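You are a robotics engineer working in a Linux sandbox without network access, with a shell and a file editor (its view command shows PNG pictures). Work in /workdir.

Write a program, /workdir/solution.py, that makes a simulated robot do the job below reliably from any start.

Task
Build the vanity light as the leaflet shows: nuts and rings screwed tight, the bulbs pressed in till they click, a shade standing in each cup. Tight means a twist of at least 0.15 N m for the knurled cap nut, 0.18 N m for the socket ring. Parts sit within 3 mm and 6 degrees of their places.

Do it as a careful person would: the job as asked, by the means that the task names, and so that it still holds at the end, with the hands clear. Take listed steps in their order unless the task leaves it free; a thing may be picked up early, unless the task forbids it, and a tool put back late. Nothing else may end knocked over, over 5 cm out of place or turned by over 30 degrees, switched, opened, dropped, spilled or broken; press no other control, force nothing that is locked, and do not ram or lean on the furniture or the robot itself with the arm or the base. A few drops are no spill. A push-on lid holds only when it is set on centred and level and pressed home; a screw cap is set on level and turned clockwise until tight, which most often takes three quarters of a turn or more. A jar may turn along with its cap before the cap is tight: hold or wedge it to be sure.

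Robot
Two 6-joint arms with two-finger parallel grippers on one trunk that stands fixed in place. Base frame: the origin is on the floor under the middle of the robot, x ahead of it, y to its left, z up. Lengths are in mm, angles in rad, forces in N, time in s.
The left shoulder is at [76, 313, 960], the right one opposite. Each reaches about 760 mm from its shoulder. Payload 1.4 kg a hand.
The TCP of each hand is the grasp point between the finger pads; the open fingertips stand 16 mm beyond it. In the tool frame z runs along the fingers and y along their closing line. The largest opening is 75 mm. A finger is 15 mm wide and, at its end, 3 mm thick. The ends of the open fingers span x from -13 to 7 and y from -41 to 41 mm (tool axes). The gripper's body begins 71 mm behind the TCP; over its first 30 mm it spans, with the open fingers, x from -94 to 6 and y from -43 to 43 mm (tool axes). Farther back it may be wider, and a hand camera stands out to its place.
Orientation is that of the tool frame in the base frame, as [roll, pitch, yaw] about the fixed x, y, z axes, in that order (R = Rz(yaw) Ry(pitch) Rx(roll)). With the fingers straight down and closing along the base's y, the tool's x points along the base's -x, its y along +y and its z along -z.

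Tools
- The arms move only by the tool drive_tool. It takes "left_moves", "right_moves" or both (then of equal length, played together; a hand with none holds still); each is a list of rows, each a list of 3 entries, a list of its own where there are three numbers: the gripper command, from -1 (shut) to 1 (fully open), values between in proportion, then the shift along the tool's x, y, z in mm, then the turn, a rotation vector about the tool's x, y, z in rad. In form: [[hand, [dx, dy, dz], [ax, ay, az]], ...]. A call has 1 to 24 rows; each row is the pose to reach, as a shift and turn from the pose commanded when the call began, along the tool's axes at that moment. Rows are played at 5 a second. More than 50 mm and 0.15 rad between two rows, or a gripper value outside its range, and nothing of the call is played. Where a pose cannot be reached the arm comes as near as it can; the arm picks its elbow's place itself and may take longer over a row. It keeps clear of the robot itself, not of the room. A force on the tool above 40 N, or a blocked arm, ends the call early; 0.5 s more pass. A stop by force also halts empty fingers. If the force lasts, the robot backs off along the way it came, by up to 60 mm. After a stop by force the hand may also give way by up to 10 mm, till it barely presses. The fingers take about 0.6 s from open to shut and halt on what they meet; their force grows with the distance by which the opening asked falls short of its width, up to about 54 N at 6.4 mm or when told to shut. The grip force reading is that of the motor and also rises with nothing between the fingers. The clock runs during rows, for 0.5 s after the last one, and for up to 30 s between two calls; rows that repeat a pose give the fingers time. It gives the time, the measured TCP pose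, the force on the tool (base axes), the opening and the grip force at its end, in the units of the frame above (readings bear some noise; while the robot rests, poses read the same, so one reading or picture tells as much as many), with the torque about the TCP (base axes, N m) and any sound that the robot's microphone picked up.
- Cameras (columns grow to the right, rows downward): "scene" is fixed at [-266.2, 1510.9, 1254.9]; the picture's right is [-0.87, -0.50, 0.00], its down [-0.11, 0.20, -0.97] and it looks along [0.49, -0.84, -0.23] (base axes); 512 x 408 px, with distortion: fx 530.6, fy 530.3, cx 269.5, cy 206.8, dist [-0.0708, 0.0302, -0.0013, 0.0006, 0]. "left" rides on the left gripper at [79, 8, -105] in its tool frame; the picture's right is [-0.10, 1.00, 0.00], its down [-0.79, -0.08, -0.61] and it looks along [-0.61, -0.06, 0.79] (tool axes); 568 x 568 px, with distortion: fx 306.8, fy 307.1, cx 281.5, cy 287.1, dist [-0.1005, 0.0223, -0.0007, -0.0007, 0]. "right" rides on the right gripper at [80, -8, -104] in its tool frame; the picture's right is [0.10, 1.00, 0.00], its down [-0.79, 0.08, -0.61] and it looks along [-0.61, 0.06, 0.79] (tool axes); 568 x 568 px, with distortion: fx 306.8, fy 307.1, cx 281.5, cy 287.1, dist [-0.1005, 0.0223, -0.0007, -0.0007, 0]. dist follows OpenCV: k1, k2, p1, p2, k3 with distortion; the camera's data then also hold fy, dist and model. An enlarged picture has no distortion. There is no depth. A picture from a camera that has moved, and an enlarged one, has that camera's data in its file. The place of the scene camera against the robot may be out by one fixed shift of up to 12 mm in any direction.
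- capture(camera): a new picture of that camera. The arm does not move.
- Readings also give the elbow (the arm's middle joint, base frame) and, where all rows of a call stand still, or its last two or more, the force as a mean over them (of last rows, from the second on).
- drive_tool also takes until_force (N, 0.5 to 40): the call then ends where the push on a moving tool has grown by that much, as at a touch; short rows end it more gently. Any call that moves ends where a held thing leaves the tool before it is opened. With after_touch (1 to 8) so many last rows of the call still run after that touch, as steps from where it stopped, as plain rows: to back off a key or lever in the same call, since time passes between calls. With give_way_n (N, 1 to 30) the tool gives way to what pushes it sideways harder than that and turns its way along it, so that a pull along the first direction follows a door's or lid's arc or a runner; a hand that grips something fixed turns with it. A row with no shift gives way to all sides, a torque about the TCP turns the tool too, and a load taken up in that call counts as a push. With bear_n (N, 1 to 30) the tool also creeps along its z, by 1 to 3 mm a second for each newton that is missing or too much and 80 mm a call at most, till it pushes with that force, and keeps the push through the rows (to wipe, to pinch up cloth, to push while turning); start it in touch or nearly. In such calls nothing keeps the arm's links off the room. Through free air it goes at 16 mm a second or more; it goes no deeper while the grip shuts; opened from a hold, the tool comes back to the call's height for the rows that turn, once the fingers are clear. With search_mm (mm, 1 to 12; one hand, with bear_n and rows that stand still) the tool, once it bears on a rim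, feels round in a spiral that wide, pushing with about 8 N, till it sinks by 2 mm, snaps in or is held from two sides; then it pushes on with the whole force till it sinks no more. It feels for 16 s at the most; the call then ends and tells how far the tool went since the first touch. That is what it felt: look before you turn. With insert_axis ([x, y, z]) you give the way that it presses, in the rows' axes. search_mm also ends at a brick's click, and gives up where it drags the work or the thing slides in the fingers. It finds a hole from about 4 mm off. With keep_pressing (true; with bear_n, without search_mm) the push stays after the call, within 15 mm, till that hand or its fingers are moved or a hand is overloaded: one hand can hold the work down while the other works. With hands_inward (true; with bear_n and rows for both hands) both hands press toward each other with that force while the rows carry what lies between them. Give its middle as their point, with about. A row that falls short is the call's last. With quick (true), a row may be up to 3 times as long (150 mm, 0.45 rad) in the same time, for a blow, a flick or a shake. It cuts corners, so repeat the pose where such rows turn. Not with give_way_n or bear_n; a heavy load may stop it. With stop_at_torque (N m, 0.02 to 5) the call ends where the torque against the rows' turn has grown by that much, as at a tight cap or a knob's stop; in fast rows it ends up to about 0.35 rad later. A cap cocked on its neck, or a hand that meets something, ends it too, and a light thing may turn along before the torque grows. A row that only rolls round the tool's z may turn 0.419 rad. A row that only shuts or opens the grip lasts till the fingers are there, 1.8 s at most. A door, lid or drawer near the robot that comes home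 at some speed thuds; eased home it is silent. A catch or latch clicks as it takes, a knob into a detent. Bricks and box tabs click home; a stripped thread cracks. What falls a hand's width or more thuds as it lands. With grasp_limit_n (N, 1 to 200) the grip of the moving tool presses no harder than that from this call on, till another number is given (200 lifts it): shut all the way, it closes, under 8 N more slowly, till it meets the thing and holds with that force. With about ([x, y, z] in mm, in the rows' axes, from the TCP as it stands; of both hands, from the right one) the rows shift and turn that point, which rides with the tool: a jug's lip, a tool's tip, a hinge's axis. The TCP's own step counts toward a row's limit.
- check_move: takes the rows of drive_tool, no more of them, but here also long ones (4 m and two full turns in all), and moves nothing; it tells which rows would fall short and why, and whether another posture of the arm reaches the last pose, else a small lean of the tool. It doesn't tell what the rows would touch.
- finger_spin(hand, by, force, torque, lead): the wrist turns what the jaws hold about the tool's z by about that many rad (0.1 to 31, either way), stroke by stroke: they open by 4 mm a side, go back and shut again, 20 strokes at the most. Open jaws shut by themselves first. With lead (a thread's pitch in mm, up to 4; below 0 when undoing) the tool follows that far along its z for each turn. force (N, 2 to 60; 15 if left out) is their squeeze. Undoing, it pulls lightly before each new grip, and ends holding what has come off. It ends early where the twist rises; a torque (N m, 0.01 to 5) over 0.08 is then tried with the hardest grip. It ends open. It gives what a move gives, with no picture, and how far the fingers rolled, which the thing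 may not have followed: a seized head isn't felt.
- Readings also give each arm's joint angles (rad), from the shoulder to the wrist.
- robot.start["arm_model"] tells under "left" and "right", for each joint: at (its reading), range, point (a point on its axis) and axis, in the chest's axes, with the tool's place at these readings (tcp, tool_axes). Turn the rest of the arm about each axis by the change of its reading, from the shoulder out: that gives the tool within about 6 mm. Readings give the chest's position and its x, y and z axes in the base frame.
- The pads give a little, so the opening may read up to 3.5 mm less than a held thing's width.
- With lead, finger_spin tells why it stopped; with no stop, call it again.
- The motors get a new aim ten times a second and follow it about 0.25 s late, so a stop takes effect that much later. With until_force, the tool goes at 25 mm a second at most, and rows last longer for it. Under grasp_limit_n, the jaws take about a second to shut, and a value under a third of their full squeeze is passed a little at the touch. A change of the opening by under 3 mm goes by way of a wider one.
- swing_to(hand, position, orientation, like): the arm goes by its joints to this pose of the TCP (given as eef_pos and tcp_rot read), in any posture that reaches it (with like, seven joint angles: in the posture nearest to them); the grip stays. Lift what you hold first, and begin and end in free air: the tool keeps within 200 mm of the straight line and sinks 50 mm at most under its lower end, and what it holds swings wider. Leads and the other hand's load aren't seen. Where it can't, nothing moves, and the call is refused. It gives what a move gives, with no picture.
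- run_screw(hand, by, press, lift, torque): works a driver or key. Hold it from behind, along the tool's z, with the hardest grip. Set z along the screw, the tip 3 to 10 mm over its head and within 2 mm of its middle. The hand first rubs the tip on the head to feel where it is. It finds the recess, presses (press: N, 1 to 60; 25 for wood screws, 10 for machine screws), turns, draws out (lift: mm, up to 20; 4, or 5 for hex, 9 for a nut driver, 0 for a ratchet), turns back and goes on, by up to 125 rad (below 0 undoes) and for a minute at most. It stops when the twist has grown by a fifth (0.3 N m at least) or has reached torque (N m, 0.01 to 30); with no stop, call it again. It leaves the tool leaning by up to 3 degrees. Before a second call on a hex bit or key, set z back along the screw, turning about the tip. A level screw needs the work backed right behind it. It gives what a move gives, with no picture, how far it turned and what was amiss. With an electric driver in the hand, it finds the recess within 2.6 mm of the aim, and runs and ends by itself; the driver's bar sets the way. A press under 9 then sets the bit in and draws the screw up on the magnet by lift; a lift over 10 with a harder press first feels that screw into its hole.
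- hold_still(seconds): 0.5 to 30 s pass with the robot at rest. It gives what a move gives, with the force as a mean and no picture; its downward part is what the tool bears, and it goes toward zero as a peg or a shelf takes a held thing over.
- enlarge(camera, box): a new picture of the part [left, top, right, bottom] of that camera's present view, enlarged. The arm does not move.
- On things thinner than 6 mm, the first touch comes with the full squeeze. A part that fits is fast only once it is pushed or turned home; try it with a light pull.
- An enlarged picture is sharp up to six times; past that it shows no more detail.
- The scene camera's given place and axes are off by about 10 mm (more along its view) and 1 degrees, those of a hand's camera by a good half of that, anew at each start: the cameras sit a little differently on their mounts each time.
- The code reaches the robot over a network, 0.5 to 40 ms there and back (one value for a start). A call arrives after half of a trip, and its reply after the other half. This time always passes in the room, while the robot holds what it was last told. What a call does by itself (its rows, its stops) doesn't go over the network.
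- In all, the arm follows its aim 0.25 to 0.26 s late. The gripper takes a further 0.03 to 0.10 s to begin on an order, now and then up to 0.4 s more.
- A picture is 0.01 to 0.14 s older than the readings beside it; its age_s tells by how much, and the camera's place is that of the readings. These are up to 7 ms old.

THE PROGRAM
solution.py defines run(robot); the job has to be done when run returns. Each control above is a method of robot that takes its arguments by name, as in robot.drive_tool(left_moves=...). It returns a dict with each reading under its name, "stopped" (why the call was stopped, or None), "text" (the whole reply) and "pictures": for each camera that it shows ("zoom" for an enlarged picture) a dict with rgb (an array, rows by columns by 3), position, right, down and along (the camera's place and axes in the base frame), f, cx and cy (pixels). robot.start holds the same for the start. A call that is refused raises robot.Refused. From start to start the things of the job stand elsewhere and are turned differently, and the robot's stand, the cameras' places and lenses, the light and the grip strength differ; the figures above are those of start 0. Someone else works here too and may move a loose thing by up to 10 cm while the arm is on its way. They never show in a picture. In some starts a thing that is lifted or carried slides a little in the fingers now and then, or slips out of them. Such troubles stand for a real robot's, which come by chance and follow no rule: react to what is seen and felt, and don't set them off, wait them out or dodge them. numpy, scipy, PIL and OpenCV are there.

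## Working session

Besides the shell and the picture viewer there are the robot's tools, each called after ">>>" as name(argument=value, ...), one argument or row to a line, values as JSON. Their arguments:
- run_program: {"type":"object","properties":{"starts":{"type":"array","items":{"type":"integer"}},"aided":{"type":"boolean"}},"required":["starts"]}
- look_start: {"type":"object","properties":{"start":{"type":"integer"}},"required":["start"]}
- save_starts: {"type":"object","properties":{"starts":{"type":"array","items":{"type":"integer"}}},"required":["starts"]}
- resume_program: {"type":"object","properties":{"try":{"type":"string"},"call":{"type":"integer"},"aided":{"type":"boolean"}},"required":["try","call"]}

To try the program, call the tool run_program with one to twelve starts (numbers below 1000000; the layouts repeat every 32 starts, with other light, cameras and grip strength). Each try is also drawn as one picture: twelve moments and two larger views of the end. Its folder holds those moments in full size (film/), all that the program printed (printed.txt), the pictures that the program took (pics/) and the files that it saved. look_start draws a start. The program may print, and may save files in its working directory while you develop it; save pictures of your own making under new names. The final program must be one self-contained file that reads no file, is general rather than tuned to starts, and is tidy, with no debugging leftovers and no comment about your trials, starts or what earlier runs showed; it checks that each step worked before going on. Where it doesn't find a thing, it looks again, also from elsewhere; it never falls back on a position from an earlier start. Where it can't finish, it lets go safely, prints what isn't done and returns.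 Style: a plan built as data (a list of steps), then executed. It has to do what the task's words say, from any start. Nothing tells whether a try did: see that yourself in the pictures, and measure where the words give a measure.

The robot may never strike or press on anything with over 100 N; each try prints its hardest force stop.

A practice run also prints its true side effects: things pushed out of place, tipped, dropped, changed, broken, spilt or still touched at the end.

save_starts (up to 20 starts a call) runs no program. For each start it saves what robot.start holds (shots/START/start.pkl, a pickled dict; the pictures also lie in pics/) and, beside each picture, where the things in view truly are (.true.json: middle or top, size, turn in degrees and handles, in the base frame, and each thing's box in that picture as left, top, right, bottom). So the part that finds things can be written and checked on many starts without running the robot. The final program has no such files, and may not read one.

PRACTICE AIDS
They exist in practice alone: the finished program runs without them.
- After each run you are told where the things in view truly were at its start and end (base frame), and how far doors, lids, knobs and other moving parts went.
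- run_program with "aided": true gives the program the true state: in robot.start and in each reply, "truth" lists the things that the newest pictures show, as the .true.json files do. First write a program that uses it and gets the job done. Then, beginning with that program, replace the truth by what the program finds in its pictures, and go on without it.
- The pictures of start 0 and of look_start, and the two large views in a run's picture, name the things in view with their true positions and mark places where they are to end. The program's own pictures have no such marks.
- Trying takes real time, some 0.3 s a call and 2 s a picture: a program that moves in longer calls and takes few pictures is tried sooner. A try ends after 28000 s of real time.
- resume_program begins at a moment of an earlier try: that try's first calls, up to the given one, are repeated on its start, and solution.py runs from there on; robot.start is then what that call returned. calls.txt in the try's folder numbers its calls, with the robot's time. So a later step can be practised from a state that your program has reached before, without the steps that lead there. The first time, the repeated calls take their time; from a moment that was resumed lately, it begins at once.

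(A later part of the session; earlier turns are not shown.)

```bash
cd /workdir/dev; ls; wc -l src/*.py; cat tmp/e3.py
```

```text
_e.py
build.py
c1.pkl
c1.py
c2.py
c3.py
c3_14.pkl
c3_2.pkl
c3_9.pkl
c4.py
ed.py
f1.py
f2.py
f3.py
g1.pkl
g1.py
g2.py
g3.pkl
g3.py
gfit.py
harness.py
k1.py
k2.py
k3.py
kin.py
kin0.py
lg
lib.py
lint.py
mont.py
off.py
ov.py
p1.py
p10.py
p11.py
p12.py
p13.py
p14.py
p15.py
p16.py
p17.py
p18.py
p19.py
p2.py
p20.py
p3.py
p4.py
p5.py
p6.py
p7.py
p8.py
p9.py
q1.py
q10.py
q2.py
q3.py
q4.py
q5.py
q6.py
q7.py
q8.pkl
q8.py
q9.py
r1.pkl
r1.py
r2.py
r3.py
r4.py
r5.py
r6.py
r7.py
s1.py
s2.py
s3.py
s4.py
sm
src
src_v1
src_v10
src_v11
src_v12
src_v2
src_v3
src_v4
src_v5
src_v6
src_v7
src_v8
src_v9
st1.py
st2.py
t1.py
t2.py
t3.py
t4.py
t5.py
tidy.py
tidy_v1.py
tidy_v2.py
tile.py
tmp
tr
u.py
v1.py
v2.py
v3.py
v4.py
v5.py
v6.py
vis0.py
x1.py
x10.py
x11.py
x12.py
x13.py
x14.py
x15.py
x16.py
x17.py
x18.py
x19.py
x2.py
x20.py
x21.py
x22.py
x23.py
x24.py
x3.py
x4.py
x5.py
x6.py
x7.py
x8.py
x9.py
x_survey.py
xfull.py
   170 src/a_geometry.py
   260 src/b_shapes.py
   157 src/c_vision.py
    98 src/d_belief.py
   320 src/e_arm.py
   138 src/f_scene.py
   300 src/g_survey.py
   375 src/h_planning.py
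   518 src/i_skills.py
    91 src/j_plan.py
  2427 total
exec(open('/workdir/dev/off.py').read())
def show(s,P,b,ch):
    if ch.arm is None or not np.isfinite(ch.cost): return 'none'
    T=b.pose()@ch.grasp;J=ch.arm.solve(np.array(from_above(T)));op=opening_for(b.kind,ch.grasp,ch.slack)
    tips=carry(T,np.array([(7,0,16),(-5,0,16.)]))[:,2].min()-740
    return '%s cost %.1f slack %d ends %d gap %s tilt %.2f slope %.2f tips %.1f'%(ch.arm.side,ch.cost,ch.slack,abs(ch.grasp[2,1])>.9,s.clearance(ch.arm,J,op,company=False),np.arccos(-T[2,2]),T[2,1],tips)
if __name__=='__main__':
    for run,st,kind in((55,31,'bulb'),(49,25,'ring')):
        w=load(run,st);s=w.scene;P=w.planner
        b=max((p for p in s.loose() if p.kind==kind),key=lambda p:p.pose()[0,3]);t=time.time()
        print(st,P.detour(b,P.placing(kind,110)).cost,show(s,P,b,P.last_resort(b)),'%.1fs'%(time.time()-t))
    w=load(55,26);s=w.scene;P=w.planner
    bar=[p for p in s.loose() if p.kind=='bar'][0];bar.anchor=pose((0,0,FITS['bar'].seat));bar.fitted=True
    n1,n2=[p for p in s.loose() if p.kind=='nut'];n2.anchor=pose((-55,0,38.7));n2.fitted=True
    for yaw in (-40,-30,-20,20,30,40,140,150,160,200,210,220):
        n1.anchor=inverse(s.base.pose())@pose((465-17,37-4,740),about(UP,np.radians(yaw)))@tipped('nut',np.pi/2);t=time.time()
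        print(yaw,'usual %.1f'%P.grasp_costs('nut',n1.pose()).min(),show(s,P,n1,P.last_resort(n1)),'%.1fs'%(time.time()-t))
```

```bash
cd /workdir/dev; cat src/h_planning.py
```

```text
# --------------------------------------------------------------------------
# Planning: how to hold a part, from where to look, and which way to go
# --------------------------------------------------------------------------

Handling = namedtuple('Handling', 'width heights highest squeeze')
Fit = namedtuple('Fit', 'clear mouth rest seat slant short beyond astray')
Screwing = namedtuple('Screwing', 'height apart shut')
Choice = namedtuple('Choice', 'cost arm grasp slack')

# The width between the pads, how high over the part's foot the fingertips end as a rule and at most, and the force.
HANDLING = {
    'bar': Handling(56.0, (2.5,), 2.5, 50),
    'nut': Handling(22.8, (3.0,), 8.0, 35),
    'sleeve': Handling(29.8, (3.5,), 13.0, 35),
    'cup': Handling(56.9, (3.0,), 9.0, 35),
    'ring': Handling(32.3, (8.0, 15.5), 18.5, 35),
    'bulb': Handling(15.3, (22.0, 29.0, 35.0), 43.0, 28),
    'shade': Handling(49.1, (48.0, 62.0), 62.0, 20),
}
# The height of a part's foot on the base: clear of all, where it meets its mouth, where it comes to rest, and at the
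# end. Then its slant at the mouth, how far short of it it is set down (past it, if it goes in and not over), how far
# beyond it is dragged, and how far aside it would have to be to sink beside its mouth.
FITS = {
    'bar': Fit(SOCKET_TOP, SOCKET_TOP, 29.8, 29.8, 0.0, 3.5, 11, 20),
    'nut': Fit(STUD_TOP, STUD_TOP, 45.0, 38.7, 0.18, 3.5, 11, 8),
    'sleeve': Fit(SOCKET_TOP, SOCKET_TOP, 38.7, 38.7, 0.14, 3.5, 11, 14),
    'cup': Fit(SOCKET_TOP, SOCKET_TOP, 58.5, 58.5, 0.14, 3.5, 9, 14),
    'ring': Fit(SOCKET_TOP, SOCKET_TOP, 67.0, 62.6, 0.14, 3.5, 11, 14),
    'bulb': Fit(SOCKET_TOP, SOCKET_TOP, 81.0, 81.0, 0.16, -3.0, 8, 7),
    'shade': Fit(135.0, 74.4, 62.3, 62.3, 0.06, -1.5, 8, 7),
}
# The fingertips' height over the seat, the opening between strokes, and one at which the pads slip before a thread
# can strip.
SCREWING = {'nut': Screwing(5.0, 32.8, 18.8), 'ring': Screwing(16.5, 47.0, 29.3)}
STROKE_STEP = 0.08
BAR_ROLL = 0.095
HEADINGS = np.arange(36) * np.pi / 18
LEAST_GAP, HOVER = 1.5, 40.0
SLACK = 16.0  # how much wider than a part the fingers open
DETOUR = 12.0  # what it costs to set a part down and take it anew
NO_CHOICE = Choice(np.inf, None, np.eye(4), SLACK)


def width_of(kind, grasp=np.eye(4)):
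    """How wide a part is between the pads: across its axis, or from end to end."""
    return 2 * BOUNDS[kind][0][2] if abs(grasp[2, 1]) > 0.9 else HANDLING[kind].width


def opening_for(kind, grasp=np.eye(4), slack=SLACK):
    return min(width_of(kind, grasp) + slack, FULL_OPENING)


def fingertip_drop(tilt):
    """How far the fingertips reach below the pinch."""
    corners = np.array([(FINGER_FRONT, 0, FINGER[0, 0]), (FINGER[0, 1], 0, FINGER[0, 0])]) - PINCH
    return -(tool_axes(0, tilt)[..., 2, :] @ corners.T).min(-1)


def all_round(height, tilt, back, aside=0.0):
    """For each heading, tool poses across a part's axis, which meets the pads this far beyond and beside the pinch."""
    on_pads = PINCH + np.outer(back, UP) + np.outer(aside, AHEAD)
    grasps = pose(np.outer(height, UP), tool_axes(0, tilt)) @ pose(-on_pads)
    return pose(rotation=about(UP, HEADINGS)) @ grasps[:, None]


def grasps_of(kind):
    """Tool poses in a part's axes, a row for each way to hold it and a column for each heading, and their costs."""
    if kind == 'bar':
        along, tilt, lean = grid(np.arange(-60, 61, 20), np.arange(0, 0.7, 0.2), np.arange(-6, 7) * 0.075)
        height = HANDLING[kind].heights[0] + fingertip_drop(tilt) - 30 * np.abs(np.tan(lean))
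        grasps = pose(np.c_[along, 0 * along, height], tool_axes(0, tilt, lean)) @ pose(-PINCH)
        toppling = np.maximum(np.abs(lean) - BAR_THICKNESS / HANDLING[kind].width, 0)  # squeezed, it turns on edge
        costs = (along / 30) ** 2 + tilt + 9 * np.abs(lean) + 200 * toppling ** 2
        return pose(rotation=about(UP, HEADINGS[::18])) @ grasps[:, None], costs[:, None]
    tilt, tip, back = grid(np.arange(-14, 15) * 0.15, HANDLING[kind].heights, (0, 5) if kind == 'bulb' else (0,))
    costs = np.c_[(tilt - 0.3) ** 2 + 0.02 * (tip - tip.min()) + back]
    if kind == 'bulb':  # the turn of its tongue shows best from a corner
        costs = costs + 1.5 * np.cos(2 * HEADINGS) ** 4
    return all_round(tip + fingertip_drop(tilt), tilt, back), costs


def end_grasps(kind):
    """Tool poses that hold a lying part by its ends, and their costs."""
    side, tilt, back = grid([-1, 1], HEADINGS, np.array([0, 1, 2]) * (4 if kind in TWO_WAY else 2.5))
    axes = about(AHEAD, side * np.pi / 2) @ about(LEFT, tilt)
    return pose(BOUNDS[kind][0], axes) @ pose(-PINCH - np.outer(back, UP)), 3 + 0.3 * back


def side_grasps(kind):
    """Tool poses that hold a lying part anywhere along it, even with the very fingertips, and their costs."""
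    side, tilt, share, back = grid([-1, 1], np.arange(6, 15) * 0.15, (0.6, 1, 1.4), (0, 2.5, 5))
    return all_round(share * BOUNDS[kind][0][2], side * tilt, back), np.c_[0.5 * back + 2 * np.abs(share - 1)]


def tip_grasps(kind):
    """Tool poses that hold a standing part near its top with the edge of the fingertips, and their costs."""
    tilts = np.r_[np.arange(0, 0.6, 0.1), np.arange(0.6, 1.3, 0.025)]
    tilt, lower, back, aside = grid(tilts, (0, 2, 4), (0, 2.5, 5), (0, 5))
    height = HANDLING[kind].highest - lower + fingertip_drop(tilt) - back * np.cos(tilt) - aside * np.sin(tilt)
    return all_round(height, tilt, back, aside), np.c_[0.3 * (back + aside - lower)]


GRASPS = {kind: grasps_of(kind) for kind in HANDLING}


def flatness(kind, grasp):
    """The cost of fitting a nut with a hand so flat that its camera can hardly see the lamp."""
    return (kind == 'nut') * 100 * np.maximum(np.arccos(np.clip(-grasp[..., 2, 2], -1, 1)) - 0.75, 0) ** 2


def held_at(kind, x, height):
    """The pose on the base of a part on its way down; to save reach, the bar slants as far as its holes allow."""
    return pose((x, 0, height), about(AHEAD, BAR_ROLL * (kind == 'bar')))


def raised(tool, height):
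    """A tool moved up by this much, but square to its closing line."""
    across = tool[..., :3, 1]
    return shifted(tool, height * unit(UP - across * across[..., 2:]))


def from_above(tools):
    return [raised(tools, height) for height in (0, HOVER / 2, HOVER)]


def strain(arm, joints):
    """How awkward a posture is; endless beyond the joints' limits."""
    low, high = arm.limits()
    room = np.minimum(joints - low, high - joints)
    cost = (np.exp(-room / [0.1, 0.1, 0.25, 0.1, 0.15, 0.1]) * [2, 2, 4, 2, 2, 2]).sum(-1)
    return np.where(room.min(-1) > 0, cost + 0.3 * joints[..., 4] ** 2 + 0.1 * joints[..., 5] ** 2, np.inf)


def spins_of(kind):
    """The turns about its own axis that leave a part looking the same."""
    return pose(rotation=about(UP, HEADINGS[::18 if kind in ('bar', 'bulb') else 1]))


def load_of(arm):
    """Points of what an arm carries, in its tool's axes."""
    return carry(arm.held.anchor, arm.held.shape.skin()[::2]) if arm.held else None


class Planner:
    def __init__(self, scene):
        self.scene = scene

    def costs(self, arm, stages, opening, ample=4.0):
        """The cost of each of some tool poses that are given stage by stage; a gap that is not ample is dear."""
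        joints = arm.solve(np.array(stages))
        mishaps = np.exp(-(length(joints[..., None, :] - arm.mishaps) / 0.35) ** 2).sum(-1)
        costs = (strain(arm, joints) + np.minimum(1.2 * mishaps ** 2, 6)).max(0)
        eye_height = self.scene.gap_at(carry(np.array(stages), EYE[None]), [self.scene.table]).min((0, -1))
        costs += np.clip(4 * (22.5 - eye_height), 0, 14)  # from so low the camera sees little
        gaps = np.full(costs.shape, FAR_ENOUGH)
        for stage in joints:
            left = np.isfinite(costs) & (gaps > LEAST_GAP)
            if left.any():
                gaps[left] = np.minimum(gaps[left], self.scene.clearance(arm, stage[left], opening, company=False))
        costs = costs + 0.5 * np.maximum(6 - gaps, 0) + 6 * np.maximum(ample - gaps, 0)
        return np.where(gaps > LEAST_GAP, costs, np.inf)

    def pinching(self, kind, where, tools, width):
        """The cost of what else would get between fingers that are shut on a part at this pose."""
        faces = np.array([(x, side * width / 2, z) for z, back, _ in FINGER[3:]
                          for x in np.linspace(back, FINGER_FRONT, 7) for side in (-1, 1)])
        others = [thing for thing in self.scene.things if thing.parent not in self.scene.arms
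                  and (thing.kind == kind) * 3 <= length((thing.pose() - where)[:3, 3]) < thing.radius + 140]
        gaps = self.scene.gap_at(carry(tools, faces), others).min(-1)
        return np.where(gaps > -2, 4 * np.maximum(0.5 - gaps, 0), np.inf)

    def grasp_costs(self, kind, where, stages=from_above, grasps=None, slack=SLACK):
        """For each arm and grasp, the cost of holding a part at this pose; by default for the usual grasps."""
        slope = 1 if kind == 'bar' else 0.2 if grasps is None else 0.5
        grasps = GRASPS[kind][0] if grasps is None else grasps
        tools, sample = where @ grasps, grasps.reshape(-1, 4, 4)[0]
        level = (np.abs(tools[..., 2, 1]) < slope) & (tools[..., 2, 2] < -0.3)
        shut_tips = carry(tools, FINGER[0, 0] * UP + np.outer([-0.5, 0.5], LEFT) * width_of(kind, sample))
        level &= self.scene.gap_at(shut_tips, [self.scene.table]).min(-1) > LEAST_GAP
        costs = np.full((2,) + level.shape, np.inf)
        for i, arm in enumerate(self.scene.arms):
            if level.any():
                costs[i, level] = self.costs(arm, stages(tools[level]), opening_for(kind, sample, slack))
        usable = np.isfinite(costs).any(0)
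        if usable.any():
            costs[:, usable] += self.pinching(kind, where, tools[usable], width_of(kind, sample))
        return costs

    def placement(self, kind, x):
        """The lowest pose at which a part has to be held for its place, and the tool's stages on the way there."""
        fit = FITS[kind]
        lowest = fit.rest + (14 if kind == 'bar' else 0)
        slant = pose(PINCH, about(-LEFT, fit.slant)) @ pose(-PINCH)

        def stages(tools):
            rises = np.linspace(0, fit.clear + 12 - lowest, 4)
            return [shifted(tools, rise * UP) for rise in rises] + [shifted(tools, (fit.mouth - lowest) * UP) @ slant]
        return self.scene.base.pose() @ held_at(kind, x, lowest), stages

    def placing(self, kind, x):
        """For each arm and grasp, the cost of bringing a part to its place."""
        return self.grasp_costs(kind, *self.placement(kind, x)) + flatness(kind, GRASPS[kind][0])

    def match(self, kind, picking, placing):
        """The best arm and grasp for both ends of a carry."""
        grasps, costs = GRASPS[kind]
        shifts = range(0, grasps.shape[1], grasps.shape[1] // len(spins_of(kind)))
        totals = costs + picking + 1.5 * np.min([np.roll(placing, shift, -1) for shift in shifts], 0)
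        side, row, column = np.unravel_index(totals.argmin(), totals.shape)
        return Choice(totals.min(), self.scene.arms[side], grasps[row, column], SLACK)

    def choose(self, kind, places):
        """The part for the first of these places, so that the others are served well too, and how to take it."""
        parts = [part for part in self.scene.loose() if part.kind == kind]
        if not parts:
            raise Trouble(f'no {kind} is in sight')
        picking = {part: self.grasp_costs(kind, part.pose()) for part in parts}
        placing = [self.placing(kind, x) for x in places[:len(parts)]]
        direct = {part: [self.match(kind, picking[part], costs) for costs in placing] for part in parts}
        part = min(permutations(parts, len(placing)), key=lambda order: sum(
            min(direct[part][i].cost, DETOUR if np.isfinite(picking[part]).any() else 9 * DETOUR / (i + 1))
            for i, part in enumerate(order)))[0]
        best = direct[part][0]
        if best.cost > DETOUR:
            best = min(best, self.detour(part, placing[0]), key=lambda option: option.cost)
        return part, best

    def last_resort(self, part):
        """The best unusual way to take a part that is hard to get at."""
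        kind, where, options = part.kind, part.pose(), [NO_CHOICE]
        ways = [tip_grasps] if is_upright(where) else [side_grasps] if kind == 'shade' else [side_grasps, end_grasps]
        for way, slack in product(ways, (SLACK, SLACK / 2)) if kind != 'bar' else ():
            grasps, costs = way(kind)
            costs = costs + 6 * np.abs((where @ grasps)[..., 2, 1]) + 0.3 * (SLACK - slack) + 2 * DETOUR
            costs = costs + self.grasp_costs(kind, where, from_above, grasps, slack)
            side, *best = np.unravel_index(costs.argmin(), costs.shape)
            options.append(Choice(costs.min(), self.scene.arms[side], grasps[tuple(best)], slack))
        return min(options, key=lambda option: option.cost)

    def detour(self, part, placing):
        """The best way to take a part to a free spot from which it can go on."""
        picking, best = self.grasp_costs(part.kind, part.pose()), NO_CHOICE
        for _, there, onward in self.stopovers(part, part.pose(), placing) if np.isfinite(picking).any() else ():
            first = self.match(part.kind, picking, there)
            best = min(best, first._replace(cost=first.cost + onward + DETOUR / 2), key=lambda option: option.cost)
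        return best

    def hemmed_in(self, needed):
        """The loose parts that will be in the way or out of reach when the lamp has grown up to their turn."""
        anchors, found = {part: part.anchor for part in self.scene.loose()}, []
        bearable = {part: min(DETOUR, self.grasp_costs(part.kind, part.pose()).min() + 3)
                    for part in anchors if not is_upright(part.pose())}  # these need a detour anyway
        for kind in dict.fromkeys(kind for kind, _ in needed):
            seats = dict(zip((part for part in anchors if part.kind == kind), (x for key, x in needed if key == kind)))
            for part, x in seats.items():
                part.anchor = pose((x, 0, FITS[kind].seat))
            for part in seats if kind != 'bar' else ():
                seat, part.anchor = part.anchor, anchors[part]
                under_bar = (np.abs(carry(part.anchor, part.shape.skin())[:, :2]) < [168, 31]).all(1).any()
                if under_bar or self.grasp_costs(kind, part.pose()).min() > bearable.get(part, DETOUR):
                    found.append(part)
                part.anchor = seat
        for part, anchor in anchors.items():
            part.anchor = anchor
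        return found

    def spots(self, kind):
        """A few free places on the table; the bar's jut out over the edge."""
        if kind == 'bar':
            ahead, aside, yaws = grid([14, 40, 70], np.arange(-100, 101, 25), [np.pi / 2])
        else:
            ahead, aside, yaws = grid(np.arange(45, 220, 25), np.arange(-300, 301, 25), [0])
        places = self.scene.table.pose() @ pose(np.c_[ahead, aside, 0 * ahead], about(UP, yaws))
        room = self.scene.room_at(carry(places, SHAPES[kind].skin()[::4])).min(1)
        merit = np.minimum(room, 60) - 0.15 * length(places[:, :2, 3] - [400, 0]) - 0.5 * ahead * (kind == 'bar')
        room[places[:, 0, 3] < 265] = 0
        chosen = []
        for i in np.argsort(-merit):
            if room[i] > 8 and len(chosen) < 8 and all(length((places[i] - other)[:3, 3]) > 45 for other in chosen):
                chosen.append(places[i])
        return chosen

    def stopovers(self, part, was, placing):
        """Ways to leave a part on the table, each with the grasp costs there and the cost of the carry onward.

        A part that was not upright may also be laid on its side.
        """
        kind, rests = part.kind, pose(rotation=about(UP, HEADINGS[:18:6] if part.kind == 'bulb' else [0]))
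        if was[2, 2] < 0.95:
            lying = tipped(kind, np.pi / 2) @ pose(rotation=about(UP, np.arctan2(was[2, 1], -was[2, 0])))
            rests = [*rests, *pose(rotation=about(UP, HEADINGS[::3])) @ lying]
        self.scene.things.remove(part)
        spots = [place @ rest for place in self.spots(kind) for rest in rests]
        options = [(spot, self.grasp_costs(kind, spot)) for spot in spots
                   if self.scene.room_at(carry(spot, part.shape.skin()[::4])).min() > 6]
        self.scene.things.append(part)
        return [(spot, there, min(self.match(kind, there, placing).cost, DETOUR * (5 - spot[2, 2])))
                for spot, there in options]

    def best_spin(self, arm, where, stages=from_above):
        """The cost and the best turn about its axis for bringing the carried part to a pose."""
        kind, grasp = arm.held.kind, inverse(arm.held.anchor)
        spins = spins_of(kind)
        costs = self.costs(arm, stages(where @ spins @ grasp), opening_for(kind, grasp), 2.0)
        costs += self.pinching(kind, where, where @ spins @ grasp, width_of(kind, grasp))
        return costs.min(), spins[costs.argmin()]

    def stroke(self, kind, x):
        """The arm and the tool poses on the base, in clockwise order, of a long clear stroke round a threaded part."""
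        tilts, headings = np.arange(-0.15, 1.25, 0.1)[:, None], np.pi / 2 - np.arange(-30, 31) * STROKE_STEP
        heights = FITS[kind].seat + SCREWING[kind].height + fingertip_drop(tilts)
        tools = pose(x * AHEAD + heights[..., None] * UP, tool_axes(headings, tilts)) @ pose(-PINCH)
        options = []
        for arm in self.scene.arms:
            costs = self.costs(arm, [self.scene.base.pose() @ tools], SCREWING[kind].apart, 2.5)
            reach = self.costs(arm, from_above(self.scene.base.pose() @ tools[:, ::2]), SCREWING[kind].apart, 2.5)
            for count in range(2, 13):
                worst = np.lib.stride_tricks.sliding_window_view(costs, 2 * count + 1, 1).max(2)[:, ::2]
                totals = 25 / count + 0.5 * worst + 0.2 * reach[:, :worst.shape[1]]
                row, first = np.unravel_index(totals.argmin(), totals.shape)
                options.append((totals.min(), arm, tools[row, 2 * first:2 * (first + count) + 1]))
        cost, arm, tools = min(options, key=lambda option: option[0])
        if not np.isfinite(cost):
            raise Trouble(f'there is no room to turn the {kind}')
        return arm, tools

    def viewpoint(self, arm, target, heading, slant, distance, lowest):
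        """Joints from which the camera looks at a point about as asked, or None."""
        swing, dip, stretch = grid(np.linspace(-0.6, 0.6, 9), np.linspace(-0.3, 0.45, 6), np.linspace(-0.2, 0.4, 5))
        axes = tool_axes(heading + swing, slant + dip - 0.21)
        eyes = target - (distance * (1 + stretch))[:, None] * tool_axes(heading + swing, slant + dip)[..., 2]
        tools = pose(eyes - axes @ arm.camera.anchor[:3, 3], axes)
        joints = arm.solve(tools)
        costs = swing ** 2 + 2 * dip ** 2 + 4 * stretch ** 2 + 0.05 * strain(arm, joints)
        usable = np.isfinite(costs) & (tools[:, 2, 3] > lowest) & (tools[:, 0, 3] > 290)
        order = [i for i in np.argsort(costs) if usable[i]]
        for some in np.array_split(order, len(order) // 20 + 1) if order else ():
            good = self.scene.clearance(arm, joints[some], FULL_OPENING) > 25
            if good.any():
                return joints[some[good.argmax()]]
        return None

    @staticmethod
    def drawn_back(arm, joints, height, back):
        """The postures of an arm that rises to a height and then comes nearer to its mount."""
        tool = arm.pose(joints)
        tool = shifted(tool, max(height - tool[2, 3], 0) * UP)
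        inward = unit((arm.mount.pose() - tool)[:3, 3] * [1, 1, 0])
        least_bend, (low, high) = min(joints[2] - STRAIGHT_ELBOW, arm.least_bend() + 0.24), arm.limits()
        postures = arm.solve(shifted(tool, np.outer([0, back], inward)), least_bend)
        return list(np.clip(postures, np.minimum(low, joints), np.maximum(high, joints)))

    def way(self, arm, target):
        """The shortest clear path of a few simple ones, or None."""
        if np.abs(target - np.clip(target, JOINT_LOW, JOINT_HIGH)).max() > 0.05:
            return None
        paths = [[arm.joints, target]]
        heights, retreats = TABLE_HEIGHT + np.array([0, 90, 130, 180, 240, 310]), (0, 70, 160)
        for height, back, forth in zip(*grid(heights, retreats, retreats)):
            paths.append([arm.joints] + self.drawn_back(arm, arm.joints, height, back)
                         + self.drawn_back(arm, target, height, forth)[::-1] + [target])
        opening, load = max(arm.opening, 10), load_of(arm)
        ends = self.scene.clearance(arm, np.array([arm.joints, target]), opening, load)
        paths.sort(key=lambda path: row_sizes(np.array(path)).sum())
        for room, path in product((20, 10, 4), paths):
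            samples = spaced(path, 14)
            gone = np.cumsum(row_sizes(np.vstack([arm.joints, samples])))
            near_ends = np.minimum(ends[0] + room / 200 * gone, ends[1] + room / 200 * (gone[-1] - gone))
            needed = np.minimum(room, near_ends - 4)
            if all((self.scene.clearance(arm, samples[first::3], opening, load) > needed[first::3]).all()
                   for first in range(min(3, len(samples)))):
                return path[1:]
        return None
```

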